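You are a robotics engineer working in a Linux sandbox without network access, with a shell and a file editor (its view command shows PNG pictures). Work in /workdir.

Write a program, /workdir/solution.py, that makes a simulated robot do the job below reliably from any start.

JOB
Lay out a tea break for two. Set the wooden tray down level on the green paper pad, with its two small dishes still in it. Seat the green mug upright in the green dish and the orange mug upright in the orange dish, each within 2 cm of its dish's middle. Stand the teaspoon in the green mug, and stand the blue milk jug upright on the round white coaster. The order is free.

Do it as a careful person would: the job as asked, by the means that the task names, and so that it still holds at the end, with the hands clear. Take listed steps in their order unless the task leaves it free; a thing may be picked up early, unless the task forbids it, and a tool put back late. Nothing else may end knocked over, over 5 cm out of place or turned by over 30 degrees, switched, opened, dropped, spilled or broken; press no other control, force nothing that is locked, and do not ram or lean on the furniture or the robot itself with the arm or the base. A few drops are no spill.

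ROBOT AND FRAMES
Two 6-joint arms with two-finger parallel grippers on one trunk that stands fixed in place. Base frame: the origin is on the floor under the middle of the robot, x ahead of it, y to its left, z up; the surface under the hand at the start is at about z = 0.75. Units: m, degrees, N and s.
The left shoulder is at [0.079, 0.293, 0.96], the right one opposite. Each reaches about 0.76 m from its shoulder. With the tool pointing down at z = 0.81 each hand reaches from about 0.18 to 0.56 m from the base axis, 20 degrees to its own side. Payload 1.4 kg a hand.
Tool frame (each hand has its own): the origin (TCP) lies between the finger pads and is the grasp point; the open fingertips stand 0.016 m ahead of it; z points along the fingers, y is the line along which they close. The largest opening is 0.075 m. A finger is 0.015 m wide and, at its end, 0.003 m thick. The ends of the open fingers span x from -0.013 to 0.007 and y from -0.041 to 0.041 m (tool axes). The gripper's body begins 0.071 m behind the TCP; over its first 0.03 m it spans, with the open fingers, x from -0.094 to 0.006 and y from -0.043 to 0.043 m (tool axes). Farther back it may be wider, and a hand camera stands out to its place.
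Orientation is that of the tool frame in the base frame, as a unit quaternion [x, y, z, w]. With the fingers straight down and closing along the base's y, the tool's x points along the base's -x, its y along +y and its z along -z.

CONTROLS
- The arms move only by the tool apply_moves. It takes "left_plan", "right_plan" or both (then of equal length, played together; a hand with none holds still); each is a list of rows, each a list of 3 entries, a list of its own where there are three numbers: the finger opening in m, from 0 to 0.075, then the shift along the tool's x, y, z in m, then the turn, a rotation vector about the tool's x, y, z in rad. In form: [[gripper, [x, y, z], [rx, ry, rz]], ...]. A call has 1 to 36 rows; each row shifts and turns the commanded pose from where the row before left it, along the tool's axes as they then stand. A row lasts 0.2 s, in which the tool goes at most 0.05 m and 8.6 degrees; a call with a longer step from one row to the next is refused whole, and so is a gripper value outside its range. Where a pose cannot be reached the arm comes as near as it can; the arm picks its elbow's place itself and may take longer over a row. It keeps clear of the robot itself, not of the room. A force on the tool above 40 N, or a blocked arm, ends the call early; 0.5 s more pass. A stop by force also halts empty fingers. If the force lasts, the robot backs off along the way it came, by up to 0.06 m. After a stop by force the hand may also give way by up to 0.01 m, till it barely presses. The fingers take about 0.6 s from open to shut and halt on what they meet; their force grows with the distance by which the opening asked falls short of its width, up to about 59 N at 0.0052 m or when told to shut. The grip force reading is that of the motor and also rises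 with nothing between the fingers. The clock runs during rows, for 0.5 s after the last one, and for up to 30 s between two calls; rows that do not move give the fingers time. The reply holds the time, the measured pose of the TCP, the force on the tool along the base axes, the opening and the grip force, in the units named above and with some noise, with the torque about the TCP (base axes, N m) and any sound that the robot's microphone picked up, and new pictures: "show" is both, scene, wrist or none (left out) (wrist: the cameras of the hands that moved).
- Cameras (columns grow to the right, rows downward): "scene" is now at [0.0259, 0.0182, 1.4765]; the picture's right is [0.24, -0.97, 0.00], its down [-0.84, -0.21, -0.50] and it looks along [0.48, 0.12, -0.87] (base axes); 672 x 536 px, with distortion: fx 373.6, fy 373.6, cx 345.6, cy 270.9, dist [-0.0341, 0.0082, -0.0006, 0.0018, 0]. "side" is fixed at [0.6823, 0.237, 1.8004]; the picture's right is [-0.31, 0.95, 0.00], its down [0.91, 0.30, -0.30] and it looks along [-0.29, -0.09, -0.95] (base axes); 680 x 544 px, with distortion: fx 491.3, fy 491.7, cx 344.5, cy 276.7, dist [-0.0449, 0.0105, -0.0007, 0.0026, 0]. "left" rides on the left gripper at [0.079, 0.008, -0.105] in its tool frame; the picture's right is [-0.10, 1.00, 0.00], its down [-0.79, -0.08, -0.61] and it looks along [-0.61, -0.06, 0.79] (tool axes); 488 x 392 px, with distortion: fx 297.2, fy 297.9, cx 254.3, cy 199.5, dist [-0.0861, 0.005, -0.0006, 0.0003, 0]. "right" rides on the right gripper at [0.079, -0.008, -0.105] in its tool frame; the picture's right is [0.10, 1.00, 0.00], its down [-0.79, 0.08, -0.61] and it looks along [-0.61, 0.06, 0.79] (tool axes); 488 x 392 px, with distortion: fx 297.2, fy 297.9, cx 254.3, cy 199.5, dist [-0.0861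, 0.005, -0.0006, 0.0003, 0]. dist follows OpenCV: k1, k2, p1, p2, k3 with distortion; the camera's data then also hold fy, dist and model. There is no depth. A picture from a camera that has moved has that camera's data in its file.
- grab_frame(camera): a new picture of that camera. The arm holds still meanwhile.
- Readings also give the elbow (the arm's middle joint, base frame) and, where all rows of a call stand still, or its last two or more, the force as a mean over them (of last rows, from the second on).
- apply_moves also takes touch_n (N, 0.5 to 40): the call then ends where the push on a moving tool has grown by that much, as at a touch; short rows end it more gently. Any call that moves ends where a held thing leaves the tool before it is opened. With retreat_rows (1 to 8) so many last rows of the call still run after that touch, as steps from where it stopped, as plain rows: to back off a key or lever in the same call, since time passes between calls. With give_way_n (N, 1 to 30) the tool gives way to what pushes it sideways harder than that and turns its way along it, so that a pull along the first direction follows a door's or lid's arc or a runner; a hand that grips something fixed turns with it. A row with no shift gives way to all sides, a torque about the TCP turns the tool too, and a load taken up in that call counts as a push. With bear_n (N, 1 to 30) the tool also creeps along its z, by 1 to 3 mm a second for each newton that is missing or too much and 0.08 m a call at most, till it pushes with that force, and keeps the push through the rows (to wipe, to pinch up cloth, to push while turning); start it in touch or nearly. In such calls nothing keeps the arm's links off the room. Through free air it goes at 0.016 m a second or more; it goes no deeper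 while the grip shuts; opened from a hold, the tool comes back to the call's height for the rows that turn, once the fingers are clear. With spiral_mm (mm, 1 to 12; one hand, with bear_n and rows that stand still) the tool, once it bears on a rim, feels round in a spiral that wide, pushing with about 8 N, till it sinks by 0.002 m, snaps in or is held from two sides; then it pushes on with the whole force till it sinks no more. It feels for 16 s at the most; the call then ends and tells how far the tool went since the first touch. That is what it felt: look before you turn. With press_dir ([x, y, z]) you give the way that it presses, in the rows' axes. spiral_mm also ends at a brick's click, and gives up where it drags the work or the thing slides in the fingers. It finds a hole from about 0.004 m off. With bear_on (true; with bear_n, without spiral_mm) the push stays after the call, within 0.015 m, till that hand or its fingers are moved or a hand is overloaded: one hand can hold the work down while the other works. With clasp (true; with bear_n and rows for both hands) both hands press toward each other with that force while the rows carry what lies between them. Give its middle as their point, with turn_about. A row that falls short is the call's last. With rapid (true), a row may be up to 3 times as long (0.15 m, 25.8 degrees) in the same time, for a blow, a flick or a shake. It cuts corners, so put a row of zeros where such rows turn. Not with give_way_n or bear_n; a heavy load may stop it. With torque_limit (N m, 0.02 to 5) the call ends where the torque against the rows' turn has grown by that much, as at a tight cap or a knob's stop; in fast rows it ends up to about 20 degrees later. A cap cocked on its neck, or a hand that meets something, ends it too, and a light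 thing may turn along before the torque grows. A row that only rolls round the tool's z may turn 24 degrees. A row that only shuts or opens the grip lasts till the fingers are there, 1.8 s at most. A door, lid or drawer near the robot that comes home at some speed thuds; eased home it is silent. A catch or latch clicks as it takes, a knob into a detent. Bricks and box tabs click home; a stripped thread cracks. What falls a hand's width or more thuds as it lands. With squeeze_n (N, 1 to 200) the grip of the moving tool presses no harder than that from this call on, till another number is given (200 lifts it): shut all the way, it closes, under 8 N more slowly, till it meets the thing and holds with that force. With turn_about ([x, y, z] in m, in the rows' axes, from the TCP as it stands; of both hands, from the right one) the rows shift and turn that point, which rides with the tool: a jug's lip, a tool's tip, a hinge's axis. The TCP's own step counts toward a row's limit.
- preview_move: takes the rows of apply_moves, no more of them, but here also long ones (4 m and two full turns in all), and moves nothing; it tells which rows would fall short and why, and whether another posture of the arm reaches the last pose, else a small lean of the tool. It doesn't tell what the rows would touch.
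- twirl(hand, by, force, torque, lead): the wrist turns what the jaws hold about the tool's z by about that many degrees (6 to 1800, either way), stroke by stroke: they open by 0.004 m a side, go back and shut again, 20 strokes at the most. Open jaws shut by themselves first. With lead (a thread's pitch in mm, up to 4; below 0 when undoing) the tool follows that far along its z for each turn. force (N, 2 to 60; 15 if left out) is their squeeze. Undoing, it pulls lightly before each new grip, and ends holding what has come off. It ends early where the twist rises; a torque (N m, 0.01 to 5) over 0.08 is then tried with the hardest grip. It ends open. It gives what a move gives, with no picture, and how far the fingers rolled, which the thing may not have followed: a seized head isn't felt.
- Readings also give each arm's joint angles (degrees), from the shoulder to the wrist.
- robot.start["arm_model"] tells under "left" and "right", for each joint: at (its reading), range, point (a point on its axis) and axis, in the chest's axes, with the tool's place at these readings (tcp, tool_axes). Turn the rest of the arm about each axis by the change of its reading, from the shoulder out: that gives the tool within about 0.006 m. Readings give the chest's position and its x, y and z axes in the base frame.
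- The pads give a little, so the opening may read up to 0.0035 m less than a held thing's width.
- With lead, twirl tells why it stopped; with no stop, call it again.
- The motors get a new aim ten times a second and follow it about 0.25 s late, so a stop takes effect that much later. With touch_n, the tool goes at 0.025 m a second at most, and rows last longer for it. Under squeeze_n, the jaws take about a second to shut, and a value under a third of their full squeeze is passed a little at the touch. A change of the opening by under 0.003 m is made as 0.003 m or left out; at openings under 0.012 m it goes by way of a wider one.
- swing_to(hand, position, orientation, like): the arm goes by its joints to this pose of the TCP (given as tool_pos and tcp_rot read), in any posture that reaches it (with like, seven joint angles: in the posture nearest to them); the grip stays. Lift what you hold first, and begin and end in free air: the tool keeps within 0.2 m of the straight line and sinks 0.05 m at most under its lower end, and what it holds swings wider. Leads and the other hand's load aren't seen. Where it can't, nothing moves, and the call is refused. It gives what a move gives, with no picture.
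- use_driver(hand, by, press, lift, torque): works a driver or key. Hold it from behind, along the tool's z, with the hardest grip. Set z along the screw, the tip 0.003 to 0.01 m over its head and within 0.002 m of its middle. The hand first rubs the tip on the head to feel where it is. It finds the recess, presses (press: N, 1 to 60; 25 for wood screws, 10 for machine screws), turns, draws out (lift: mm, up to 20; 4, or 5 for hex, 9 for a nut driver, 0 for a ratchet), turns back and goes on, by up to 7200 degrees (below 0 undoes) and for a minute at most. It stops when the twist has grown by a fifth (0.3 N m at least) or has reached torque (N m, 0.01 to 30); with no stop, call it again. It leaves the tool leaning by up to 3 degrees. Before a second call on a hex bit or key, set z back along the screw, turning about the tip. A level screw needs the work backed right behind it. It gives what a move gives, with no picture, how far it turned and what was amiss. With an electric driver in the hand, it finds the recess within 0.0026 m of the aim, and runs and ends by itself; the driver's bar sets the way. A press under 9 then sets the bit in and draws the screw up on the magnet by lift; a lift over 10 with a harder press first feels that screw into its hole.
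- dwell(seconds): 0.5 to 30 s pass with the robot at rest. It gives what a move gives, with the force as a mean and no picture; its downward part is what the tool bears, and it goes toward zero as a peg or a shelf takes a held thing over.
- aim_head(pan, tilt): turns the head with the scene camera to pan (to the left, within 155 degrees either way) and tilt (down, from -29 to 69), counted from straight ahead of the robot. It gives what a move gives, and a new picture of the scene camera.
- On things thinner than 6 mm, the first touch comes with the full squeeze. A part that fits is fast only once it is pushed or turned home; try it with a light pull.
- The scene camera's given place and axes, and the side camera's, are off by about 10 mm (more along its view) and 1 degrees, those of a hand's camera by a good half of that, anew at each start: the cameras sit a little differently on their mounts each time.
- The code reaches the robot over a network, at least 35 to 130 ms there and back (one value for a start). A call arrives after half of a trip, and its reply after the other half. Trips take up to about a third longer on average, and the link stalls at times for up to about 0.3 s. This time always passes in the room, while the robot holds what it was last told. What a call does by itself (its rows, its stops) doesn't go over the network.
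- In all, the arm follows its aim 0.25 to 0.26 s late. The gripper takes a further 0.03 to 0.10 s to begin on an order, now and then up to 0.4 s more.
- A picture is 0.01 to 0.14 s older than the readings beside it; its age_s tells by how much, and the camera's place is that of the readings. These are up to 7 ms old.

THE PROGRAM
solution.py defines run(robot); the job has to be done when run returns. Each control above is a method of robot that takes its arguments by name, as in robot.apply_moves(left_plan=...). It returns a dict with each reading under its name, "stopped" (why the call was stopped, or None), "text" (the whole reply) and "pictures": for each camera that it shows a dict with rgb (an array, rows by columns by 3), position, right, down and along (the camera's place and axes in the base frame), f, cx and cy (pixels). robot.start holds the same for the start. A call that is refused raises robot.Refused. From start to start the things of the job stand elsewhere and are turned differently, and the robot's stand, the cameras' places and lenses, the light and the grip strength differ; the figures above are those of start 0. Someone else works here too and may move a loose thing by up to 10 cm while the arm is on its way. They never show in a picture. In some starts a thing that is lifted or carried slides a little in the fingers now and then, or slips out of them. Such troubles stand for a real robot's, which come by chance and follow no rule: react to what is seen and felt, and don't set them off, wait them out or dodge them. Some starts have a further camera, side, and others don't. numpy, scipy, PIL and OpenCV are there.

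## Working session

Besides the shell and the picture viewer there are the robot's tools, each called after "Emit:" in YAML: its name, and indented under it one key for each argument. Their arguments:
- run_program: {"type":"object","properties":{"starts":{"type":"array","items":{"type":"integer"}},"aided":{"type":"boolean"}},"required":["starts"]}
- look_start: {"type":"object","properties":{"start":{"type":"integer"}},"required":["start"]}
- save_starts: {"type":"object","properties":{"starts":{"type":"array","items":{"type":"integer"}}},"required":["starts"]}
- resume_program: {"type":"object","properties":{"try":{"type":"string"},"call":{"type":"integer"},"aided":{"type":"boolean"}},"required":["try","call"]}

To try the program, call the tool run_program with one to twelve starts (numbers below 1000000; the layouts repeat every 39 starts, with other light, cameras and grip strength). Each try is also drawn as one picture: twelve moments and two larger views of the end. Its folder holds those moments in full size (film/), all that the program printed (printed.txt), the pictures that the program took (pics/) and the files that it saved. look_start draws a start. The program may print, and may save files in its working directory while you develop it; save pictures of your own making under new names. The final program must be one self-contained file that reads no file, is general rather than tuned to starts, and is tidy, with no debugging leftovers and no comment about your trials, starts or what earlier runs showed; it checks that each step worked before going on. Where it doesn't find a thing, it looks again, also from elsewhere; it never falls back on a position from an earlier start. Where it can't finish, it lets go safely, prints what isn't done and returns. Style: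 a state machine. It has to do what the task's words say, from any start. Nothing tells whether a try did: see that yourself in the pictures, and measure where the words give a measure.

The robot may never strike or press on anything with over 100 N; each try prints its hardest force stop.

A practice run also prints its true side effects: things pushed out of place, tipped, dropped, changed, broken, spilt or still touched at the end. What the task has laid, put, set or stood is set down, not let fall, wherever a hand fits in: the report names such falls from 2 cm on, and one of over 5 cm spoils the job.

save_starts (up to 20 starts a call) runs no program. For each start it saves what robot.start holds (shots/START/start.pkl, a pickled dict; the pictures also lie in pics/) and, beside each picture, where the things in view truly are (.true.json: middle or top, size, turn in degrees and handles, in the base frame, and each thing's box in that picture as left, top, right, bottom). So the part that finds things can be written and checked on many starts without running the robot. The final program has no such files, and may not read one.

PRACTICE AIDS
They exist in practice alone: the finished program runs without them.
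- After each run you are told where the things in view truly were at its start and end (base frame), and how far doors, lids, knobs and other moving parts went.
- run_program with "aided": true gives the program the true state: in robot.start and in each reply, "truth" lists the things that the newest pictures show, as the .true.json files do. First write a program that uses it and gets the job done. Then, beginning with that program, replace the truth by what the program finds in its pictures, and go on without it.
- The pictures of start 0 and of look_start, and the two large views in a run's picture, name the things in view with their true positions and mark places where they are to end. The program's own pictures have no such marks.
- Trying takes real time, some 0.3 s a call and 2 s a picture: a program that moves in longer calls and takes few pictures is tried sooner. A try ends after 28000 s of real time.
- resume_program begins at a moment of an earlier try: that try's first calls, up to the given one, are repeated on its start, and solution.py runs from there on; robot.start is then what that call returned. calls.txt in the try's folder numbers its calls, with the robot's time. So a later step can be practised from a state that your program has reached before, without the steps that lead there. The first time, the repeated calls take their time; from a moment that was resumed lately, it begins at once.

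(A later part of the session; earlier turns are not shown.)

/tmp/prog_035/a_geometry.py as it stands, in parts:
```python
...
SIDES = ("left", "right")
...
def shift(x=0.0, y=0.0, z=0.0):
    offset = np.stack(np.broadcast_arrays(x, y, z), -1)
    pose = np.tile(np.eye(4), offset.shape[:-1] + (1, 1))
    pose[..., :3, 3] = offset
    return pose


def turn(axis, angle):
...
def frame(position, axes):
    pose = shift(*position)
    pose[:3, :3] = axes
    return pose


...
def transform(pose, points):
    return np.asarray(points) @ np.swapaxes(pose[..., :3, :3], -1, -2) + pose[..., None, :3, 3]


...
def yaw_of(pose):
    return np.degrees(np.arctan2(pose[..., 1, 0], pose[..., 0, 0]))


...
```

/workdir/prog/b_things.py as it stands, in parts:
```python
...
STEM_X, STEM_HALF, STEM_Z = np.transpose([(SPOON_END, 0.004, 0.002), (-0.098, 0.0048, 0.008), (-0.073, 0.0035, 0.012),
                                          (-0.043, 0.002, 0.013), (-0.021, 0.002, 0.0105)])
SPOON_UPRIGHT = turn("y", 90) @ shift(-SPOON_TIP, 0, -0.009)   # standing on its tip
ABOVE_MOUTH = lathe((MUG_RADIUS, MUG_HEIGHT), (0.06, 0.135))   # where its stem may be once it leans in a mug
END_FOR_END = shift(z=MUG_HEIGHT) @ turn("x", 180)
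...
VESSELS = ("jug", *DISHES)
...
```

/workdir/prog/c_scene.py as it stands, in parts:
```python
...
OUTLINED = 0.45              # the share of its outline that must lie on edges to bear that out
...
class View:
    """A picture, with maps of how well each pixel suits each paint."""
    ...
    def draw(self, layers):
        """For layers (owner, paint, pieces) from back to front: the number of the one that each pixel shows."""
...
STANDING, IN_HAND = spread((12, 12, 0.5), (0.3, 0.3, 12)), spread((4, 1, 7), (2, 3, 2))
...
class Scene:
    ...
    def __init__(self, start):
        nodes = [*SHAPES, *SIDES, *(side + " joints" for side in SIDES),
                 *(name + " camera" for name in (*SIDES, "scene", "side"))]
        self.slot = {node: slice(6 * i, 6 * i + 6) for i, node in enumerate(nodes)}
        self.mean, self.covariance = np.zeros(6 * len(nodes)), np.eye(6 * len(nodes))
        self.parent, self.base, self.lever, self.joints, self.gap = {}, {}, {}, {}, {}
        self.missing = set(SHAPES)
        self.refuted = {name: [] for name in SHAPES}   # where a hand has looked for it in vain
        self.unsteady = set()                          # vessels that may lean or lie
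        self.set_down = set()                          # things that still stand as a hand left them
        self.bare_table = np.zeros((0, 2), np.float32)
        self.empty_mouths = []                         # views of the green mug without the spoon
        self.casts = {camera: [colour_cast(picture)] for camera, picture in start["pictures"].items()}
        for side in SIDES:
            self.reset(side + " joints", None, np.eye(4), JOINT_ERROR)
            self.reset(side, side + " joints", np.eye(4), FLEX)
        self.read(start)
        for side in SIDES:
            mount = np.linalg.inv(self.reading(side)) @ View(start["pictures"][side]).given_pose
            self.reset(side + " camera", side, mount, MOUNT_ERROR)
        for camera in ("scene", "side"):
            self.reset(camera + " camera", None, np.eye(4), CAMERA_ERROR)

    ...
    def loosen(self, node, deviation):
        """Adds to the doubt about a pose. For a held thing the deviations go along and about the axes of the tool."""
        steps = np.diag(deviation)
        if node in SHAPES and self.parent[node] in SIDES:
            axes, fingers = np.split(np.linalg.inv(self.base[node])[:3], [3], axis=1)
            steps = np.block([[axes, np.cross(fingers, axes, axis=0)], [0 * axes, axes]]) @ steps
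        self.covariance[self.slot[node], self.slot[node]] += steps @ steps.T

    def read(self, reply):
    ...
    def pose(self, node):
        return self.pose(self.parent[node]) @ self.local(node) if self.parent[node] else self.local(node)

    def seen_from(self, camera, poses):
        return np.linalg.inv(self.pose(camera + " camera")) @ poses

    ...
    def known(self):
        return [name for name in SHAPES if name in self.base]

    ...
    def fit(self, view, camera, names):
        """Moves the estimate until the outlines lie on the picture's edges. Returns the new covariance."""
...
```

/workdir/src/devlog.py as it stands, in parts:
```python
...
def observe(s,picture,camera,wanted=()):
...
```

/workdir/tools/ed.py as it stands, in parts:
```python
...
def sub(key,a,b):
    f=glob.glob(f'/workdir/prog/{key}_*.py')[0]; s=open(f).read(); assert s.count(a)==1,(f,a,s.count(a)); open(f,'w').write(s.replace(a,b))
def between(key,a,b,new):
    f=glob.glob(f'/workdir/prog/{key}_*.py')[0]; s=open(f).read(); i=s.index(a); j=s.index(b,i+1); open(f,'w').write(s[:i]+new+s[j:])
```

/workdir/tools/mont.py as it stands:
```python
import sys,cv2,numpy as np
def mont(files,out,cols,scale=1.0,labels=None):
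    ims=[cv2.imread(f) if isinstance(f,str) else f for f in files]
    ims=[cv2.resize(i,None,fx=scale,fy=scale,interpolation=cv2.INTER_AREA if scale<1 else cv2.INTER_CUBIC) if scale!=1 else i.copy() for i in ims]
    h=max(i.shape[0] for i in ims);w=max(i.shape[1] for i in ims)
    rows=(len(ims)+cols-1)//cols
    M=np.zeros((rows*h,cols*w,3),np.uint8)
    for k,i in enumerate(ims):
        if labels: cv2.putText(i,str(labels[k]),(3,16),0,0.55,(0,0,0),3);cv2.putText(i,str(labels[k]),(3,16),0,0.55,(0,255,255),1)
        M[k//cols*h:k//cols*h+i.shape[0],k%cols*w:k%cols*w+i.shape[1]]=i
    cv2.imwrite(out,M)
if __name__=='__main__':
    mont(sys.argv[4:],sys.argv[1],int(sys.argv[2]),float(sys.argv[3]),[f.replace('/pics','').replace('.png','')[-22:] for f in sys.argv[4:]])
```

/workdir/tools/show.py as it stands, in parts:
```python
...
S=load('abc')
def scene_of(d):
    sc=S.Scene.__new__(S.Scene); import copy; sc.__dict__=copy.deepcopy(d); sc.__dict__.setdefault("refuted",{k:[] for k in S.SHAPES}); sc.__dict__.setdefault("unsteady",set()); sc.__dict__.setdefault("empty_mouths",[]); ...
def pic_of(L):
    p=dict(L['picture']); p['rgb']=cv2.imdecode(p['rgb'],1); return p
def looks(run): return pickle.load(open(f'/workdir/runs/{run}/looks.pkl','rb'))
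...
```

```bash
cd /workdir; sed -n 250,732p prog/c_scene.py
```

```text
        if node in SHAPES and self.parent[node] in SIDES:
            axes, fingers = np.split(np.linalg.inv(self.base[node])[:3], [3], axis=1)
            steps = np.block([[axes, np.cross(fingers, axes, axis=0)], [0 * axes, axes]]) @ steps
        self.covariance[self.slot[node], self.slot[node]] += steps @ steps.T

    def read(self, reply):
        for side in SIDES:
            reading = frame(reply[side + "_tool_pos"], Rotation.from_quat(reply[side + "_tcp_rot"]).as_matrix())
            joints = joints_for(side, reading)
            kept = np.exp(-np.linalg.norm(joints - self.joints.get(side, joints)) / 80)
            slot = self.slot[side]
            self.mean[slot] *= kept
            self.covariance[slot] *= kept
            self.covariance[:, slot] *= kept
            self.loosen(side, FLEX * np.sqrt(1 - kept ** 2))
            self.base[side + " joints"], self.lever[side + " joints"] = reading, jacobian(side, joints)
            self.joints[side], self.gap[side] = joints, reply[side + "_finger_gap"]

    def reading(self, side):
        return self.base[side + " joints"]

    def joint_readings(self, side, tools):
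        """What the joints read when a hand truly has these poses, or is as near to them as it can come."""
        errors = np.degrees(self.mean[self.slot[side + " joints"]])
        return within_limits(joints_for(side, tools @ np.linalg.inv(self.local(side))) - errors)

    def local(self, node):
        correction = self.mean[self.slot[node]]
        if node in self.lever:
            side = node.split()[0]
            return tool_pose(side, self.joints[side] + np.degrees(correction))
        return self.base[node] @ nudge(correction)

    def pose(self, node):
        return self.pose(self.parent[node]) @ self.local(node) if self.parent[node] else self.local(node)

    def seen_from(self, camera, poses):
        return np.linalg.inv(self.pose(camera + " camera")) @ poses

    def lineage(self, node):
        return [node] + self.lineage(self.parent[node]) if node else []

    def known(self):
        return [name for name in SHAPES if name in self.base]

    def held(self, name):
        return any(node in SIDES for node in self.lineage(name))

    def in_hand(self, name):
        return self.local(name)

    def attach(self, name, side, pose):
        self.reset(name, side, pose, IN_HAND)
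        self.refuted[name] = []
        for names in (self.missing, self.unsteady, self.set_down):
            names.discard(name)

    def detach(self, name, height):
        self.put(name, levelled(self.pose(name), height), SET_DOWN)
        self.set_down.add(name)

    def spoon_in_mug(self):
        return self.parent.get("spoon") == "green mug"

    def centre_in_hand(self, name):
        return transform(self.in_hand(name), SKINS[name][:, :3]).mean(0)

    def lose(self, name):
        """Notes that a thing has left the hand and has come to rest somewhere below."""
        pose = self.pose(name)
        if name == "spoon" and np.hypot(*(pose - self.pose("green mug"))[:2, 3]) < MUG_RADIUS:
            self.reset(name, "green mug", shift(z=MUG_FLOOR) @ SPOON_UPRIGHT, SET_DOWN)
        else:
            self.put(name, levelled(pose, self.floor_under(name, *pose[:2, 3])))
        self.missing |= set(with_contents(name))
        self.unsteady |= {name} & set(VESSELS)

    def put(self, name, pose, deviation=STANDING):
        carrier = "tray" if name in DISHES.values() and "tray" in self.base else None
        self.reset(name, carrier, np.linalg.inv(self.pose(carrier)) @ pose if carrier else pose, deviation)

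    def move(self, name, pose):
        """Puts a thing where it has been found, and leaves its contents where they are."""
        contents = {dish: self.pose(dish) for dish in with_contents(name)[1:] if dish in self.base}
        for thing, place in {name: pose, **contents}.items():
            toppled = LYING if on_its_side(place) else LEANING if self.may_lean(place) else STANDING
            self.put(thing, place, toppled if thing in self.unsteady else STANDING)
        self.set_down.discard(name)

    def may_lean(self, pose):
        return "tray" in self.base and distance(pose, self.pose("tray")) < 0.19

    def mugs_in_tray(self):
        standing = [mug for mug in DISHES if mug in self.base and not self.held(mug)]
        return [mug for mug in standing if "tray" in self.base and distance(self.pose(mug), self.pose("tray")) < 0.08]

    def mug_in(self, dish):
        """The mug that stands in a dish, or None."""
        for mug in self.known():
            if DISHES.get(mug) == dish and dish in self.base and not self.held(mug):
                return mug if distance(self.pose(mug), self.pose(dish)) < 0.03 else None

    def shove_tray(self, motion):
        """Moves the tray with all that stands in it. Returns the things that were put anew."""
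        shoved = ["tray", *self.mugs_in_tray()]
        for name in shoved:
            self.put(name, motion @ self.pose(name))
        return shoved

    def floor_under(self, name, x, y):
        """The height at which a thing would stand at these places."""
        floor = np.full(np.shape(x), TABLE + TRAY_FLOOR * (name in DISHES.values()))
        for support, half, rise in (("pad", PAD_HALF, PAD_HEIGHT), ("coaster", 0.035, COASTER_HEIGHT),
                                    ("tray", TRAY_HALF, TRAY_FLOOR), ("green dish", 0.025, DISH_SEAT),
                                    ("orange dish", 0.025, DISH_SEAT)):
            if support in self.base and SHAPES[support].level < SHAPES[name].level:
                pose = self.pose(support)
                over = (abs((np.stack([x, y], -1) - pose[:2, 3]) @ pose[:2, :2]) < half).all(-1)
                floor = np.where(over, np.maximum(floor, pose[2, 3] + rise), floor)
        return floor

    def layers(self, camera, names):
        """What the camera should see, back to front. Layers without a paint only hide others."""
        eye = self.pose(camera + " camera")
        into = np.linalg.inv(eye)

        def order(name):
            above_all = self.held(name) and name != "spoon"
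            return above_all, SHAPES[name].level, -np.hypot(*(self.pose(name) - eye)[:2, 3])

        def end_in_view(mug, height):
            return ((np.linalg.inv(self.pose(mug)) @ eye)[2, 3] - height) * np.sign(height - MUG_HEIGHT / 2) > 0.01

        def layer(owner, paint, pose, pieces):
            return owner, paint, [transform(into @ pose, piece) for piece in pieces]

        layers = [layer(name, paint, self.pose(name), pieces)
                  for name in sorted(names, key=order) for paint, pieces in SHAPES[name].parts
                  if paint not in MUG_ENDS or end_in_view(name, pieces[0][0, 2])]
        layers.append(layer("plate", None, np.eye(4), [oblong(*PLATE_HALF, PLATE_TOP)]))
        for side, gap in self.gap.items():
            if side == camera:
                empty = gap > 0.02 and side not in [self.parent[name] for name in self.known()]
                layers.append(layer(side, "dark" if empty else None, self.pose(side), finger_pieces(gap)))
                layers.append(layer(side, None, self.pose(side), palm_pieces(gap)))
            else:
                layers.append(layer(side, None, np.eye(4), arm_pieces(side, self.joints[side], gap)))
        return layers

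    def sensitivity(self, view, camera, owner, points, normals):
        """How far outline points move along their normals, in pixels, with each entry of the state."""
        across = normals * view.focal / points[:, 2:]
        push = np.c_[across, -(across * points[:, :2]).sum(1) / points[:, 2]]
        rows = np.zeros((len(points), len(self.mean)))
        for sign, leaf in ((1, owner), (-1, camera + " camera")):
            for node in self.lineage(leaf):
                pose = self.seen_from(camera, self.pose(node))
                local = np.c_[push @ pose[:3, :3], np.cross(points - pose[:3, 3], push) @ pose[:3, :3]]
                rows[:, self.slot[node]] += sign * local @ self.lever.get(node, np.eye(6))
        return rows

    def stem_end(self, view, camera, names):
        """The end of the spoon's stem as one more edge, if it shows clearly; little else fixes it lengthwise."""
        y, x = np.meshgrid(np.linspace(-0.008, 0.008, 33), SPOON_END - np.arange(-60, 45) * 0.0005)
        points = transform(self.seen_from(camera, self.pose("spoon")), np.dstack([x, y, np.interp(x, STEM_X, STEM_Z)]))
        pixels = view.pixels(points)
        if not view.inside(pixels).all() or view.sample(self.hidden_from(view, camera, "spoon", names), pixels).any():
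            return []
        strip = view.sample(view.colour, pixels)
        beside = np.linspace(strip[:, :2].mean(1), strip[:, -2:].mean(1), 33, axis=1)
        steel = ramp(np.sort(np.linalg.norm((strip - beside) * (1, 1, 0.2), axis=2))[:, -5], 0.06, 0.16)
        end = np.argmax(np.cumsum(steel - 0.5))
        if not 10 < end < len(steel) - 10 or steel[:end].mean() < 0.7 or steel[end + 6:end + 30].max() > 0.5:
            return []
        expected, outward = pixels[60, 16], pixels[61, 16] - pixels[59, 16]
        outward /= np.hypot(*outward)
        rows = self.sensitivity(view, camera, "spoon", points[60, 16, None], outward[None])
        return [(rows, [(pixels[end, 16] - expected) @ outward], [3], [60])]

    def fit(self, view, camera, names):
        """Moves the estimate until the outlines lie on the picture's edges. Returns the new covariance."""
        prior, information = self.mean.copy(), np.linalg.inv(self.covariance)
        total = information
        for narrowing in (1, 0.6, 0.3, 0.15, 0, 0):
            layers = self.layers(camera, names)
            layer, behind, points, normals = view.trace(layers)
            found = []
            for number in np.unique(layer):
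                (owner, paint, _), own = layers[number - 1], layer == number
                rows = self.sensitivity(view, camera, owner, points[own], normals[own])
                doubt = np.sqrt(((rows @ self.covariance) * rows).sum(1).max())
                reach = max(3, int(narrowing * min(4 + 2.5 * doubt, 50)))
                offsets, sure = view.edges(paint, backdrops(layers)[behind[own]], points[own], normals[own], reach)
                found.append((rows, offsets, sure / max(2, own.sum() / 15), np.full(own.sum(), reach)))
            if "spoon" in names and camera in SIDES and narrowing < 0.5:
                found += self.stem_end(view, camera, names)
            if not found:
                break
            rows, offsets, weights, reaches = map(np.concatenate, zip(*found))
            step = np.zeros(len(prior))
            for tolerance in (1, 0.5, 0.3, 0.2):
                trust = weights / (1 + ((offsets - rows @ step) / np.maximum(tolerance * reaches, 1.2)) ** 2) ** 2
                total = information + rows.T @ (rows * trust[:, None])
                step = np.linalg.solve(total, rows.T @ (trust * offsets) - information @ (self.mean - prior))
            self.mean = self.mean + step
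        return np.linalg.inv(total)

    def note_table(self, view, camera):
        """Adds the large stretches of bare table top that a picture shows, as points a centimetre apart."""
        x, y = np.meshgrid(np.arange(-0.2, 1.3, 0.01), np.arange(-1, 1, 0.01))
        spots = transform(self.seen_from(camera, shift(z=TABLE)), np.dstack([x, y, 0 * x]))
        pixels = view.pixels(spots)
        bare = view.inside(pixels) & (spots[..., 2] > 0.1) & (view.sample(view.maps["table"], pixels) > 0.5)
        bare = cv2.morphologyEx(bare.astype(np.uint8), cv2.MORPH_OPEN, np.ones((3, 3), np.uint8))
        stretch = cv2.connectedComponents(bare)[1]
        large = (bare > 0) & (np.bincount(stretch.ravel())[stretch] > 300)
        self.bare_table = np.unique(np.vstack([self.bare_table, np.c_[x[large], y[large]]]).astype(np.float32), axis=0)

    def table_margin(self, poses):
        """How far poses lie within the outline of all the table top that has been seen."""
        if len(self.bare_table) < 3:
            return np.full(len(poses), np.inf)
        outline = cv2.convexHull(self.bare_table)[:, 0]
        sides = np.roll(outline, -1, 0) - outline
        inward = sides[:, ::-1] * (-1, 1) / np.hypot(*sides.T)[:, None]
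        return (poses[:, :2, 3] @ inward.T - (outline * inward).sum(1)).min(1)

    def is_bare(self, poses, radius):
        """Whether the table top has been seen bare all round poses."""
        seen = cKDTree(self.bare_table).query_ball_point(poses[:, :2, 3], radius, return_length=True)
        return seen > 0.93 * np.pi * (radius / 0.01) ** 2

    def hidden_from(self, view, camera, name, others):
        """The pixels in which the robot or other things may cover a thing."""
        covering = [other for other in others if other != name and {name, other} != set(DISHES.values())
                    and SHAPES[other].level >= SHAPES[name].level]
        layers = self.layers(camera, covering)
        if name == "spoon" and self.spoon_in_mug():   # its stem, sticking out, is not to be taken for a spoon beyond
            layers.append((name, None, [transform(self.seen_from(camera, self.pose("green mug")), ABOVE_MOUTH)]))
        return view.draw(layers).clip(0, 1)

    def likely_spots(self, camera, name, others):
        """Upright poses, on the table within the arms' reach, at which a thing is to be sought."""
        x, y = grid(np.arange(0.05, 0.96, 0.005), np.arange(-0.75, 0.75, 0.005))
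        poses = shift(x, y, self.floor_under(name, x, y))
        eye = self.pose(camera + " camera")
        likely = (np.hypot(x - 0.06, abs(y) - 0.3) < 0.88) & (self.table_margin(poses) > -0.02)
        likely &= distance(poses, eye) < 2.8 * (eye[2, 3] - TABLE)
        if name == "spoon":   # one that lies far from the tea things belongs to other work
            likely &= "pad" in self.base and distance(poses, self.pose("pad")) < 0.68
        for other in others:
            if {name, other} <= set(with_contents("tray")):
                likely &= distance(poses, self.pose(other)) < (0.08 if "tray" in (name, other) else 0.15)
        if camera not in SIDES and name not in self.unsteady:
            likely &= sum(distance(poses, place) < 0.04 for place in self.refuted[name]) < 2
        return poses[likely]

    def candidates(self, view, camera, name, others):
        """A few poses at which the colours suit a standing thing best."""
        if name == "tray" and camera in SIDES and not set(DISHES.values()) & set(others):
            return
        shape = SHAPES[name]
        hidden, poses = self.hidden_from(view, camera, name, others), self.likely_spots(camera, name, others)
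        if name != "tray" and len(shape.yaws) > 1:   # the first probe is round, and narrows the places down
            poses = poses[view.ranking(shape.probes[:1], self.seen_from(camera, poses), hidden)[:300]]
        poses = (poses[:, None] @ turn("z", np.array(shape.yaws))).reshape(-1, 4, 4)
        poses = poses[view.ranking(shape.probes, self.seen_from(camera, poses), hidden)]
        for _ in range(3):
            if len(poses):
                score, share = view.match(shape.probes, self.seen_from(camera, poses[:1]), hidden)
                if score[0] > FOUND and share[0] > shape.findable:
                    yield poses[0]
                poses = poses[distance(poses, poses[0]) > 0.05]

    def toppled_candidates(self, view, camera, name, others):
        """For each of several ways to lean or lie, the pose in which a vessel covers the most of its paint."""
        wall = self.paint_gain(view, camera, name, others)
        ends = [(view.maps[paint] - 0.3) * (wall != 0) if name in DISHES else wall for paint in MUG_ENDS]
        spots = self.likely_spots(camera, name, others)[::3]
        if not len(spots):
            return
        best_spot = spots[view.coverage(self.seen_from(camera, spots), wall).argmax()]
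        near = spots[distance(spots, best_spot) < 0.07]
        leaning = [(20, 0), (40, 0), (65, 0)] if self.may_lean(best_spot) else []
        for tilt, roll in leaning + [(tilt, roll * way) for tilt, roll in SHAPES[name].lying for way in (1, -1)]:
            attitude = turn("y", tilt) @ turn("z", roll) @ shift(z=-MUG_HEIGHT / 2)
            resting = shift(z=-transform(attitude, SHAPES[name].parts[0][1][0])[:, 2].min()) @ attitude
            poses = (near[:, None] @ turn("z", np.arange(0, 360, 12)) @ resting).reshape(-1, 4, 4)
            scores = view.coverage(self.seen_from(camera, poses), wall, *ends, wall * (roll != 0))
            if scores.max() > 5:
                yield poses[scores.argmax()]
                if roll:   # its ends are easily mistaken for each other
                    opposite = poses[:, :3, 2] @ poses[scores.argmax(), :3, 2] < -0.8
                    yield poses[opposite][scores[opposite].argmax()]

    def misgiving(self, name, pose):
        """What speaks against a pose of a vessel that may have toppled, since others can have much the same outline."""
        last = self.pose(name)
        foot_has_moved = distance(pose @ END_FOR_END, last) < distance(pose, last)
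        has_stood_up = on_its_side(last) and not on_its_side(pose)
        refuted = sum(distance(pose, other) < 0.05 and pose[:3, 2] @ other[:3, 2] > 0.8 for other in self.refuted[name])
        return 0.1 * foot_has_moved + 0.1 * has_stood_up + 0.2 * refuted

    def search(self, view, camera, name, others):
        """The candidate that its outline bears out best, or None. Tray and dishes bear out each other."""
        poses = list(self.candidates(view, camera, name, others))
        if name in DISHES.values():
            return poses[0] if poses else None
        if name == "tray" and poses:   # its walls have several edges side by side
            poses = poses[0] @ shift([0, -0.015, 0.015, 0, 0], [0, 0, 0, -0.015, 0.015])
        if name in self.unsteady:
            poses += self.toppled_candidates(view, camera, name, others)
        best, best_share = None, -1 if name == "tray" else OUTLINED - 0.05
        for pose in poses:
            trial = deepcopy(self)
            trial.move(name, pose)
            trial.fit(view, camera, [*others, name])
            if name in VESSELS:
                handle = turn("z", trial.handle_turn(view, camera, name, others))
                pose = pose @ handle
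                trial.move(name, trial.pose(name) @ handle)
                trial.fit(view, camera, [*others, name])
            share = trial.outline_share(view, camera, name, others)
            if name in self.unsteady & set(self.base):
                share -= self.misgiving(name, pose)
            if share > best_share:
                best, best_share = pose, share + 0.05
        return best

    def tray_motion(self, view, camera, name, pose, others):
        """If a thing in the tray has been found at a new pose, and the tray has gone along with it: their motion."""
        if "tray" not in self.base or name not in self.base or name not in (*DISHES.values(), *self.mugs_in_tray()):
            return None
        if distance(pose, self.pose(name)) < 0.02:
            return None
        best, best_share = None, max(self.outline_share(view, camera, "tray", others), OUTLINED) + 0.1
        for angle in (0, -20, 20):
            motion = shift(*pose[:2, 3]) @ turn("z", angle) @ shift(*-self.pose(name)[:2, 3])
            trial = deepcopy(self)
            names = {name, *others, *trial.shove_tray(motion)}
            trial.fit(view, camera, names)
            share = trial.outline_share(view, camera, "tray", names)
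            if share > best_share:
                best, best_share = motion, share
        return best

    def paint_gain(self, view, camera, name, others):
        """For each pixel: above zero if a vessel's paint stands out there, below if not, zero where it is hidden."""
        paint = SHAPES[name].parts[0][0]
        below = self.layers(camera, [other for other in others if other not in VESSELS])
        behind = backdrops(below)[view.draw(below)]
        level = ((view.colour - behind) * contrast_axis(PAINTS[paint], behind)).sum(2)
        near_paint = cv2.dilate(view.maps[paint], np.ones((5, 5), np.uint8))
        return (ramp(level, 0.1, 0.5) * near_paint - 0.3) * (self.hidden_from(view, camera, name, others) == 0)

    def handle_turn(self, view, camera, name, others):
        """By how much a vessel must be turned for its handle to lie where the picture shows one."""
        if on_its_side(self.pose(name)):
            return 0
        (paint, pieces), gain = SHAPES[name].parts[0], self.paint_gain(view, camera, name, others)
        pose, angles = self.seen_from(camera, self.pose(name)), np.arange(0, 360, 10)
        masks = (view.draw([(name, paint, [transform(turned, piece) for piece in pieces])])
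                 for turned in pose @ turn("z", angles))
        areas = np.array([gain[mask > 0].sum() for mask in masks]) * (pose[2, 3] / view.focal[0]) ** 2
        settled = np.degrees(np.sqrt(self.covariance[self.slot[name], self.slot[name]][5, 5])) < 8
        return angles[np.argmax(areas + (2e-4 if settled else 3e-5) * (angles == 0))]

    def outline_share(self, view, camera, name, others):
        """How much of a thing's outline, as far as it is in sight, lies on an edge of its paint."""
        layers = self.layers(camera, {name, *others})
        layer, behind, points, normals = view.trace(layers)
        hits = []
        for number in np.unique(layer):
            (owner, paint, _), own = layers[number - 1], layer == number
            if owner == name:
                offsets, sure = view.edges(paint, backdrops(layers)[behind[own]], points[own], normals[own], 5)
                hits.extend((sure > 0.3) & (abs(offsets) < 1.3 + 0.001 * view.focal[0] / points[own, 2]))
        return sum(hits) / (len(hits) + 5)

    def judge(self, view, camera, name, others):
        """True if the picture shows the thing in its place, False if it is not there, None if there is no telling."""
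        mug = self.mug_in(name)
        if mug:
            return True if mug in others and self.judge(view, camera, mug, others) else None
        least_outline = OUTLINED
        if name == "tray" and camera not in SIDES and not self.held(name):
            least_outline += 0.1   # shifted along its walls, it would still keep much of its outline
        elif any(self.judge(view, camera, dish, others) for dish in with_contents(name)[1:] if dish in others):
            return True
        score, share = view.match(SHAPES[name].probes, self.seen_from(camera, self.pose(name)[None]),
                                  self.hidden_from(view, camera, name, others))
        if share[0] < IN_SIGHT:
            return None
        if score[0] > FOUND:
            if camera not in SIDES or name not in VESSELS:
                return True
            least_outline = 0.33 if name in self.unsteady else 0.1   # near by, its paint alone suits many poses
        return bool(self.outline_share(view, camera, name, others) > least_outline)

    def sees_spoon_in_mug(self, view):
        """Compares the green mug's mouth with how it looked while empty, when the head was turned the same way."""
        x, y = np.meshgrid(*[np.linspace(-0.03, 0.03, 41)] * 2)
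        pose = self.seen_from("scene", shift(*self.pose("green mug")[:3, 3]))
        mouth = view.sample(view.colour, view.pixels(transform(pose, np.dstack([x, y, np.full_like(x, MUG_HEIGHT)]))))
        if not self.spoon_in_mug():
            self.empty_mouths.append((view.given_pose, mouth))
        alike = [empty for eye, empty in self.empty_mouths if np.allclose(eye, view.given_pose, atol=0.03)]
        return bool(alike) and changed_share(alike[-1], mouth) > 0.04

    def observe(self, picture, camera, wanted=()):
        """Updates the estimate from a picture, and searches it for wanted things that are not where they were.

        Returns the names of the things that it shows.
        """
        self.casts[camera].append(colour_cast(picture))
        view = View(picture, np.median(self.casts[camera], 0))
        if camera not in SIDES:
            self.base[camera + " camera"] = view.given_pose
            self.note_table(view, camera)
        for name in self.known():
            self.loosen(name, SLIDE if self.parent[name] in SIDES else DRIFT)
        wanted = [name for name in SHAPES if name in wanted and not (name in self.base and self.held(name))]
        # Pictures show too little of the spoon to follow it while it is in a hand or in the mug.
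        names = [name for name in self.known()
                 if name not in self.missing and not (name == "spoon" and self.parent[name])]
        prior = self.mean.copy()

        def refit():
            self.mean = prior.copy()
            return self.fit(view, camera, names)

        def move(name, pose):
            self.move(name, pose)
            for thing in with_contents(name):
                prior[self.slot[thing]] = 0

        def seek(name):
            pose = self.search(view, camera, name, names)
            if pose is None:
                if self.mug_in(name) in names:   # too little of the dish shows for it to be found anew
                    names.append(name)
                return
            motion = self.tray_motion(view, camera, name, pose, names)
            if motion is None:
                move(name, pose)
            else:
                for thing in self.shove_tray(motion):
                    prior[self.slot[thing]] = 0
                    names.extend({thing} - set(names))
            names.extend({name} - set(names))

        covariance = refit()
        for name in names:
            if self.parent[name] == camera and self.judge(view, camera, name, names) is False:
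                self.loosen(name, 2 * IN_HAND)   # it may have slid far between the fingers
                covariance = refit()
        gone = [name for name in names if self.judge(view, camera, name, names) is False]
        if gone:
            names = [name for name in names if name not in gone]
            if camera in SIDES:
                for name in set(gone) & set(wanted):
                    self.refuted[name].append(self.pose(name))
            covariance = refit()
        in_mug = set()
        if camera == "scene" and "spoon" in wanted and "green mug" in names and self.sees_spoon_in_mug(view):
            in_mug.add("spoon")
        sought = [name for name in wanted if name not in names and name not in in_mug]
        for name in sought:
            if name not in names:
                seek(name)
        if set(sought) & set(names):
            covariance = refit()
        for name in set(wanted) & set(names) & set(VESSELS) - self.set_down:
            angle = self.handle_turn(view, camera, name, names)
            if angle:
                move(name, self.pose(name) @ turn("z", angle))
                covariance = refit()
        self.covariance = covariance
        shown = in_mug | {name for name in names if self.judge(view, camera, name, names)}
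        self.missing = (self.missing | set(sought)) - shown
        if camera in SIDES:
            self.refuted.update({name: [] for name in shown - self.unsteady})
        return shown
```

```bash
cd /workdir; cp -r prog /tmp/prog_037; cat tools/ed.py; cat tools/dev.py | head -60; cat src/drop.py; cat src/dragtest.py; cat src/spoononly.py; grep -l "held thing left" runs/0[23]*/notes.txt | wc -l; grep -B1 "held thing left" runs/0[23]*/notes.txt | grep -i "spoon" | cut -c1-150
```

```text
import glob
def sub(key,a,b):
    f=glob.glob(f'/workdir/prog/{key}_*.py')[0]; s=open(f).read(); assert s.count(a)==1,(f,a,s.count(a)); open(f,'w').write(s.replace(a,b))
def between(key,a,b,new):
    f=glob.glob(f'/workdir/prog/{key}_*.py')[0]; s=open(f).read(); i=s.index(a); j=s.index(b,i+1); open(f,'w').write(s[:i]+new+s[j:])
import sys,pickle,json,glob,os,time
sys.path[:0]=['/workdir/tools']
import numpy as np,cv2
from mont import mont
from summ import truth
np.set_printoptions(precision=4,suppress=True,linewidth=200)
def load(*parts):
    import types
    m=types.ModuleType('sol'); sys.modules['sol']=m
    for f in sorted(glob.glob(os.environ.get('PROG','/workdir/prog')+'/*.py')):
        if os.path.basename(f)[0] in ''.join(parts): exec(compile(open(f).read(),f,'exec'),m.__dict__)
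    return m
def true_poses(S,T,prev=None):
    """truth list -> {name: pose}; mugs and dishes are told apart by side (or by nearness to prev)."""
    out={}; tr=[t for t in T if 'tray' in t['name']]; ty=tr[0]['yaw']+90 if tr else 0
    for keys,nm,off,dy in ((('green mug','orange mug'),'mug',.0187,0),(('green dish','orange dish'),'dish',0,90),(('jug',),'jug',.0185,0),(('pad',),'pad',0,0),(('tray',),'tray',0,90),(('coaster',),'coaster',0,0),(('spoon',),'teaspoon',-.048,0)):
        c=sorted([t for t in T if nm in t['name']],key=lambda t:-(S.turn('z',-ty)[:3,:3]@t['centre'])[1])
        P=[S.shift(*t['centre'][:2],t['foot_top_z'][0])@S.turn('z',t['yaw']+dy)@S.shift(-off) for t in c]
        if prev and len(keys)==2:
            if len(P)==1: keys=[min(keys,key=lambda k:S.distance(prev[k],P[0]))]
            elif len(P)==2 and sum(S.distance(prev[k],p) for k,p in zip(keys,P))>sum(S.distance(prev[k],p) for k,p in zip(keys,P[::-1])): P=P[::-1]
        out.update(zip(keys,P))
    return out
def draw(S,sc,pic,camera,scale=1,names=None):
    v=S.View(pic); im=cv2.resize(pic['rgb'][...,::-1].copy(),None,fx=scale,fy=scale,interpolation=cv2.INTER_CUBIC)
    L=sc.layers(camera,names or sc.known()); layer,behind,X,n=v.trace(L,3)
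    for a,l in zip(v.pixels(X),layer):
        cv2.circle(im,tuple(np.round((a+.5)*scale-.5).astype(int)),0 if scale<1.5 else 1,(0,0,255) if L[l-1][0] in sc.missing else (255,0,255),-1)
    return im
def errs(S,sc,W):
    out={}
    for k in sc.known():
        if k in W:
            T=sc.pose(k); dy=S.wrap(S.yaw_of(T)-S.yaw_of(W[k]))
            if k in('tray','pad'): dy=(dy+90)%180-90
            if 'dish' in k or k=='coaster': dy=0
            out[k]=np.r_[(T-W[k])[:3,3]*1000,dy]
    return out
for k in ('jug','spoon'): del SUPPORTS[k]
TRIES_PER_THING=6
DROPPED=set(); _travel=TeaBreak.travel
RNG=np.random.default_rng()
def travel(s,arm,target,pace=FAST,carried=None):
    if carried in DISHES and s.plan.final and carried not in DROPPED:
        DROPPED.add(carried); way=s.planner.route(arm.side,arm.pose,target,arm.gap,carried)
        P=np.linalg.inv(s.scene.pose('tray'))@tool_pose(arm.side,way)@s.scene.in_hand(carried)
        out=(abs(P[:,:2,3])-TRAY_HALF).max(1); d=RNG.uniform(-.03,.025); i=max(2,int(np.argmin(abs(out-d))))
        arm.follow(way[:i+1],pace); arm.relax(); arm.set_fingers(0.03); say('DROP',carried,round(out[i],3)); raise Stopped('drop')
    return _travel(s,arm,target,pace,carried)
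TeaBreak.travel=travel
for k in list(SUPPORTS):
    if k!='spoon': del SUPPORTS[k]
TRIES_PER_THING=1
Planner.plan=lambda s,name: s.drag_plan(name)
_drag=TeaBreak.drag
def drag(s):
    say('DRAG from',np.round(s.scene.pose('spoon')[:2,3]*1000),round(yaw_of(s.scene.pose('spoon'))),'to',np.round(s.plan.goal[:2,3]*1000),'at',np.round((s.plan.grasp@shift(z=.016))[:3,3]*1000))
    r=_drag(s); return r
TeaBreak.drag=drag
for k in list(SUPPORTS):
    if k!='spoon': del SUPPORTS[k]
TRIES_PER_THING=5
24
runs/022_start1024/notes.txt-carry c124 t231 spoon r [ 597 -381  802] gap7.2
runs/022_start1024/notes.txt-carry c146 t278 spoon r [ 378  -24 1026] gap1.2
runs/022_start1026/notes.txt-lift c209 t406 spoon r [353  58 770] gap7.7 off[-1  0  0  0  5  0]
runs/022_start1027/notes.txt-carry c647 t1385 spoon r [ 470 -296  802] gap8.0
runs/026_start1016/notes.txt-bring_near c174 t332 spoon r [ 499 -447  806] gap7.8
runs/026_start1030/notes.txt-bring_near c231 t445 spoon r [ 530 -434  805] gap7.2
runs/026_start1030/notes.txt-bring_near c324 t651 spoon l [433 314 806] gap7.3
runs/035_start1061/notes.txt-bring_near c181 t357 spoon r [ 483 -191  803] gap7.9
runs/036_start1059/notes.txt-bring_near c167 t316 spoon r [ 499 -210  803] gap7.9
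runs/036_start1059/notes.txt-bring_near c254 t502 spoon r [ 481 -140  799] gap7.2
runs/036_start1059/notes.txt-lift c268 t535 spoon r [ 522 -126  766] gap7.9 off[-1  0  0  0  5  0]
runs/037_start1065/notes.txt-bring_near c140 t270 spoon r [ 496 -384  802] gap7.8
runs/037_start1066/notes.txt-bring_near c147 t272 spoon r [ 469 -296  804] gap7.8
runs/037_start1072/notes.txt-bring_near c227 t461 spoon r [ 493 -370  800] gap7.7
runs/037_start1073/notes.txt-bring_near c130 t260 spoon r [ 426 -399  807] gap7.9
```

```bash
cd /workdir; cat > /tmp/e1.py <<'EOF'
import sys; sys.path.insert(0,'tools')
from ed import *
sub('b','''ABOVE_MOUTH =''','''TURNED_OVER = shift(z=0.0117) @ turn("y", 3) @ turn("x", 180)   # lying with the back of its bowl up
ABOVE_MOUTH =''')
sub('c','''        self.casts = {''','''        self.spoon_has_fallen = self.turned_over = False
        self.casts = {''')
sub('c','''    def lineage(self, node):''','''    def as_seen(self, camera, name, poses):
        """Poses of a thing's shape in a camera's frame. The spoon's own pose does not say which side of it is up."""
        return self.seen_from(camera, poses @ TURNED_OVER if name == "spoon" and self.turned_over else poses)

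    def lineage(self, node):''')
sub('c','''        self.unsteady |= {name} & set(VESSELS)

''','''        self.unsteady |= {name} & set(VESSELS)
        self.spoon_has_fallen |= name == "spoon"

''')
sub('c','''        eye = self.pose(camera + " camera")
        into = np.linalg.inv(eye)

''','''        eye = self.pose(camera + " camera")

''')
sub('c','''            return owner, paint, [transform(into @ pose, piece) for piece in pieces]
''','''            seen = self.as_seen(camera, owner, pose)
            return owner, paint, [transform(seen, piece) for piece in pieces]
''')
sub('c','''        points = transform(self.seen_from(camera, self.pose("spoon")), np.dstack([x, y, np.interp(x, STEM_X, STEM_Z)]))
''','''        pose = self.as_seen(camera, "spoon", self.pose("spoon"))
        points = transform(pose, np.dstack([x, y, np.interp(x, STEM_X, STEM_Z)]))
''')
sub('c','''shape.probes[:1], self.seen_from(camera, poses), hidden''','''shape.probes[:1], self.as_seen(camera, name, poses), hidden''')
sub('c','''shape.probes, self.seen_from(camera, poses), hidden''','''shape.probes, self.as_seen(camera, name, poses), hidden''')
sub('c','''shape.probes, self.seen_from(camera, poses[:1]), hidden''','''shape.probes, self.as_seen(camera, name, poses[:1]), hidden''')
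sub('c','''SHAPES[name].probes, self.seen_from(camera, self.pose(name)[None]),''','''SHAPES[name].probes, self.as_seen(camera, name, self.pose(name)[None]),''')
sub('c','''    def outline_share(self''','''    def side_shares(self, view, camera, names):
        """How well a picture bears out the spoon's outline, with its face up and turned over."""
        shares = []
        for turned_over in (False, True):
            trial = deepcopy(self)
            trial.turned_over = turned_over
            trial.fit(view, camera, names)
            shares.append(trial.outline_share(view, camera, "spoon", names))
        return shares

    def outline_share(self''')
EOF
python3 /tmp/e1.py; sed -i 's/sc.__dict__.setdefault("empty_mouths",\[\]);/sc.__dict__.setdefault("empty_mouths",[]); sc.__dict__.setdefault("turned_over",False); sc.__dict__.setdefault("spoon_has_fallen",False);/' tools/show.py
cat > tools/sides.py <<'EOF'
from show import *
import re
for run in sys.argv[1:]:
    LK=looks(run); out=[]
    fell=False
    for i,L in enumerate(LK):
        sc=scene_of(L['before'])
        if 'spoon' not in sc.base: continue
        if L['camera'] in S.SIDES and 'spoon' in L['wanted'] and 'spoon' not in sc.missing and not sc.parent['spoon']:
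            p=pic_of(L); v=S.View(p,np.median(sc.casts[L['camera']],0) if sc.casts[L['camera']] else 0)
            names=[n for n in sc.known() if n not in sc.missing]
            for n in sc.known(): sc.loosen(n,S.DRIFT)
            a,b=sc.side_shares(v,L['camera'],names)
            out.append(f"L{i}:{a:.2f}/{b:.2f}")
    print(run,' '.join(out),flush=True)
EOF
cd tools; OMP_NUM_THREADS=1 python3 sides.py 037_start1066 037_start1065 037_start1072 037_start1073 036_start1059 035_start1061 026_start1030 026_start1016 037_start1067 037_start1068 037_start1070
```

```text
037_start1066 L49:0.75/0.20 L50:0.74/0.47 L51:0.71/0.16 L60:0.91/0.91 L61:0.80/0.79 L65:0.23/0.59 L67:0.49/0.66 L68:0.42/0.18 L69:0.60/0.08 L71:0.50/0.66 L72:0.39/0.23 L74:0.36/0.60 L76:0.33/0.30 L78:0.48/0.69 L79:0.39/0.07 L81:0.47/0.54 L82:0.35/0.37 L84:0.25/0.59 L86:0.45/0.34 L87:0.57/0.38 L89:0.43/0.63 L90:0.15/0.31 L91:0.41/0.18 L93:0.44/0.69 L94:0.45/0.43 L96:0.49/0.75 L97:0.55/0.31
037_start1065 L47:0.90/0.93 L48:0.93/0.83 L57:0.68/0.58 L58:0.70/0.47 L62:0.91/0.82 L63:0.83/0.77
037_start1072 L76:0.91/0.60 L77:0.83/0.50 L85:0.73/0.72 L86:0.79/0.68 L87:0.75/0.75 L88:0.78/0.75 L94:0.90/0.83 L95:0.88/0.76
037_start1073 L52:0.87/0.73 L53:0.86/0.85 L57:0.65/0.73 L58:0.62/0.69
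036_start1059 L54:0.88/0.57 L55:0.91/0.35 L63:0.87/0.80 L64:0.84/0.73 L65:0.85/0.76 L66:0.83/0.70 L71:0.60/0.59 L72:0.42/0.25 L73:0.49/0.16 L74:0.44/0.14 L79:0.59/0.37 L80:0.52/0.14 L82:0.51/0.13 L83:0.27/0.28 L85:0.75/0.29 L86:0.49/0.32 L94:0.91/0.84 L95:0.84/0.67 L96:0.70/0.57 L97:0.79/0.64 L102:0.80/0.80 L103:0.81/0.76 L106:0.68/0.67 L107:0.65/0.68 L108:0.75/0.75
035_start1061 L60:0.84/0.57 L61:0.80/0.34 L70:0.82/0.81 L71:0.68/0.63 L75:0.71/0.52 L76:0.58/0.39 L84:0.68/0.64 L85:0.68/0.66 L86:0.69/0.60
026_start1030 L62:0.66/0.48 L63:0.74/0.32 L64:0.75/0.31 L65:0.65/0.29 L66:0.60/0.19 L67:0.65/0.19 L74:0.86/0.84 L75:0.65/0.67 L76:0.69/0.67 L84:0.89/0.92 L85:0.89/0.93 L86:0.85/0.88 L87:0.89/0.88 L93:0.88/0.80 L94:0.88/0.80 L95:0.85/0.71 L98:0.23/0.27 L100:0.80/0.68 L101:0.70/0.60 L102:0.42/0.39 L104:0.29/0.24 L108:0.74/0.70 L109:0.78/0.80 L110:0.75/0.69 L117:0.89/0.79 L118:0.93/0.86 L119:0.90/0.80 L127:0.73/0.65 L128:0.68/0.77 L129:0.73/0.78 L132:0.90/0.88 L133:0.90/0.75 L134:0.89/0.79
026_start1016 L54:0.91/0.91 L55:0.00/0.00 L57:0.90/0.84 L58:0.80/0.75 L59:0.61/0.42 L67:0.90/0.87 L68:0.91/0.83 L69:0.77/0.75 L70:0.76/0.68 L71:0.76/0.69 L74:0.53/0.60 L75:0.53/0.37 L76:0.47/0.44 L84:0.76/0.85 L85:0.79/0.88 L86:0.74/0.79
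037_start1067 L65:0.86/0.86 L66:0.65/0.60
037_start1068 L56:0.84/0.85 L57:0.71/0.64
037_start1070 L67:0.89/0.56 L68:0.91/0.37 L76:0.71/0.49 L77:0.60/0.57
```

```bash
cd /workdir; cat > /tmp/e2.py <<'EOF'
import sys; sys.path.insert(0,'tools')
from ed import *
between('c','''    def side_shares(self''','''    def outline_share(self''','''    def check_spoon_side(self, view, camera, names):
        """Takes the spoon to lie on its other side if its outline is then borne out clearly better."""
        shares = []
        for turned_over in (self.turned_over, not self.turned_over):
            trial = deepcopy(self)
            trial.turned_over = turned_over
            trial.loosen("spoon", STANDING / 2)
            trial.fit(view, camera, names)
            shares.append(trial.outline_share(view, camera, "spoon", names))
        if shares[1] > max(shares[0] + 0.08, OUTLINED):
            self.turned_over = not self.turned_over
            self.loosen("spoon", STANDING / 2)

''')
sub('c','''        prior = self.mean.copy()

        def refit''','''        if camera in SIDES and self.spoon_has_fallen and "spoon" in set(names) & set(wanted):
            self.check_spoon_side(view, camera, names)
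        prior = self.mean.copy()

        def refit''')
EOF
python3 /tmp/e2.py; cat src/devlog.py; cat > tools/replay_spoon.py <<'EOF'
from show import *
run=sys.argv[1]; idx=list(map(int,sys.argv[2:])); LK=looks(run)
ims=[]
sc=scene_of(LK[idx[0]]['before']); sc.spoon_has_fallen=True
for i in idx:
    L=LK[i]; b=L['before']
    rep={}
    for s in S.SIDES:
        R=b['base'][s+' joints']; rep[s+'_tool_pos']=R[:3,3]; rep[s+'_tcp_rot']=S.Rotation.from_matrix(R[:3,:3]).as_quat(); rep[s+'_finger_gap']=b['gap'][s]
    sc.read(rep); p=pic_of(L); shown=sc.observe(p,L['camera'],L['wanted'])
    P=sc.pose('spoon'); print(i,L['camera'],'spoon' in shown,sc.turned_over,np.round((P@S.shift(-.048))[:3,3]*1000),round(S.yaw_of(P)))
    if L['camera']!='scene': ims.append(draw(S,sc,p,L['camera'],1))
mont(ims,'out/m1.png',4,1,[str(i) for i in idx if LK[i]['camera']!='scene'])
EOF
cd tools; OMP_NUM_THREADS=1 python3 replay_spoon.py 037_start1066 64 65 66 67 68 69 70 71 72 73 74 75 76 77 78 79 2>&1 | tail -20; ls ../out/m1.png out/m1.png
```

```text
# ---- development harness
import pickle,traceback,copy,time,sys
LOG=[]; JOB=[]; NOTES=open('notes.txt','w'); TRUTH=[[]]; NOW=[0]; PREV={}
def say(*a): print(*a,file=NOTES,flush=True)
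def true_poses(T,prev):
    out={}
    for keys,nm,off,dy in ((('green mug','orange mug'),'mug',.0187,0),(('green dish','orange dish'),'dish',0,90),(('jug',),'jug',.0185,0),(('pad',),'pad',0,0),(('tray',),'tray',0,90),(('coaster',),'coaster',0,0),(('spoon',),'teaspoon',-.048,0)):
        for t in T:
            if nm in t['name']:
                P=shift(*t['centre'][:2],t['foot_top_z'][0])@turn('z',t['yaw']+dy)@shift(-off)
                if nm=='teaspoon':
                    if t['centre'][1]>.8: continue
                    CEN[0]=np.array(t['centre'])
                ks=[k for k in keys if k in prev]
                if ks: out[min(ks,key=lambda k:distance(prev[k],P))]=(P,t.get('tilt',0))
    return out
class Spy:
    def __init__(s,r): s._r=r; s.start=r.start; s.Refused=r.Refused; LOG.append(dict(call='start',reply=r.start))
    def __getattr__(s,name):
        def f(**k):
            try: r=getattr(s._r,name)(**k)
            except s.Refused as e: say('   REFUSED',e); raise
            LOG.append(dict(call=name,args=k,reply={a:b for a,b in r.items() if a!='pictures'}))
            NOW[0]=r.get('t',NOW[0])
            if r.get('truth'): TRUTH[0]=r['truth']
            if r.get('stopped'): say('   STOPPED',len(LOG)-1,r['stopped'][:70])
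            for key in r:
                if 'out of reach' in key: say('   ',len(LOG)-1,key,str(r[key])[:80])
            return r
        return f
LOOKS=[]; OFF=[np.zeros(3)]; CEN=[0]; WAS=[None]
_obs=Scene.observe
def observe(s,picture,camera,wanted=()):
    before=copy.deepcopy(s.__dict__); wanted=list(wanted); t0=time.time(); shown=_obs(s,picture,camera,wanted)
    pic=dict(picture); pic['rgb']=cv2.imencode('.png',picture['rgb'])[1]
    LOOKS.append(dict(call=len(LOG)-1,before=before,after=copy.deepcopy(s.__dict__),picture=pic,camera=camera,wanted=wanted,truth=TRUTH[0]))
    W=true_poses(TRUTH[0],{k:s.pose(k) for k in s.known()}); job=JOB[0]; out=[]
    focus=[job.plan.name,SUPPORTS[job.plan.name]] if job.plan else []
    E=[(s.pose(k)-P)[:3,3]*(1,1,0) for k,(P,_) in W.items() if k not in s.missing and k!='spoon']; med=np.median(E,0) if len(E)>2 else OFF[0]; OFF[0]=med
    for k,(P,tilt) in W.items():
        T=s.pose(k); e=((T-P)[:3,3]-med)*1000;
        if k=='spoon': e=((T@shift(-.048,0,.007))[:3,3]-CEN[0]-med)*1000
        pass; dy=wrap(yaw_of(T)-yaw_of(P))
        if k in('tray','pad'): dy=(dy+90)%180-90
        if 'dish' in k or k=='coaster': dy=0
        if k in focus[:1] or k in focus and s.held(focus[0]) or (np.abs(e).max()>15 or abs(dy)>15) and not (k=="spoon" and s.spoon_in_mug()): out.append('%s%s(%d %d %d y%d t%d/%d)'%(k[:1]+k.split()[-1][:1] if ' ' in k else k[:2],'' if k in shown else '?',*np.round(e),round(dy),round(tilt_of(T)),round(tilt)))
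    say('  L%d%s'%(len(LOOKS)-1,camera[:2]),*out,'MISSING %s'%sorted(s.missing) if s.missing!=WAS[0] else ''); WAS[0]=set(s.missing)
    return shown
Scene.observe=observe
def wrapstate(n):
    f=getattr(TeaBreak,n)
    def g(s):
        x=''
        if s.plan and n not in('survey','choose','search','finish'):
            a=s.arm; x='%s%s %s %s gap%.1f'%(s.plan.name,'' if s.plan.final else '*',a.side[0],np.round(a.pose[:3,3]*1000).astype(int),a.gap*1000)
            if n=='approach': x+=' cost%.1f tilt%d'%(s.plan.cost,180-tilt_of(s.grasp_pose()))
            if n in('grasp','lift','back_off'): x+=' off%s'%np.round(step_between(s.grasp_pose(),a.pose)*[1e3,1e3,1e3,57,57,57]).astype(int)
            if n=='let_go': x+=' off%s'%np.round((s.scene.pose(s.plan.name)-s.plan.goal)[:3,3]*1000).astype(int)
        if n!='choose': say('%s c%d t%d'%(n,len(LOG)-1,NOW[0]),x)
        return f(s)
    setattr(TeaBreak,n,g)
for n in 'begin survey choose search calibrate approach drag grasp lift bring_near carry set_down let_go back_off recover finish'.split(): wrapstate(n)
_init=TeaBreak.__init__
def init(s,r): _init(s,r); JOB.append(s)
TeaBreak.__init__=init
_run=run
def run(robot):
    try: _run(Spy(robot))
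    except Exception: traceback.print_exc(file=sys.stdout)
    finally:
        pickle.dump(LOG,open('log.pkl','wb')); pickle.dump(LOOKS,open('looks.pkl','wb'))
        if JOB: print('tries',dict(JOB[0].tries),'stops',JOB[0].stops,'t',NOW[0])
64 scene True False [717.  45. 750.] -147
65 right True True [718.  51. 750.] -140
66 scene True True [726.  46. 750.] -144
67 left True True [722.  42. 750.] -146
68 left True True [722.  41. 750.] -147
69 left True True [722.  40. 750.] -147
70 scene True True [721.  42. 750.] -146
71 left True True [722.  41. 750.] -146
72 left True True [722.  41. 750.] -147
73 scene True True [722.  42. 750.] -146
74 right True True [719.  53. 750.] -137
75 scene True True [726.  46. 750.] -142
76 right True True [720.  48. 750.] -140
77 scene True True [720.  47. 750.] -141
78 left True True [720.  46. 750.] -141
79 left True True [724.  37. 750.] -151
../out/m1.pngls: cannot access 'out/m1.png': No such file or directory
```

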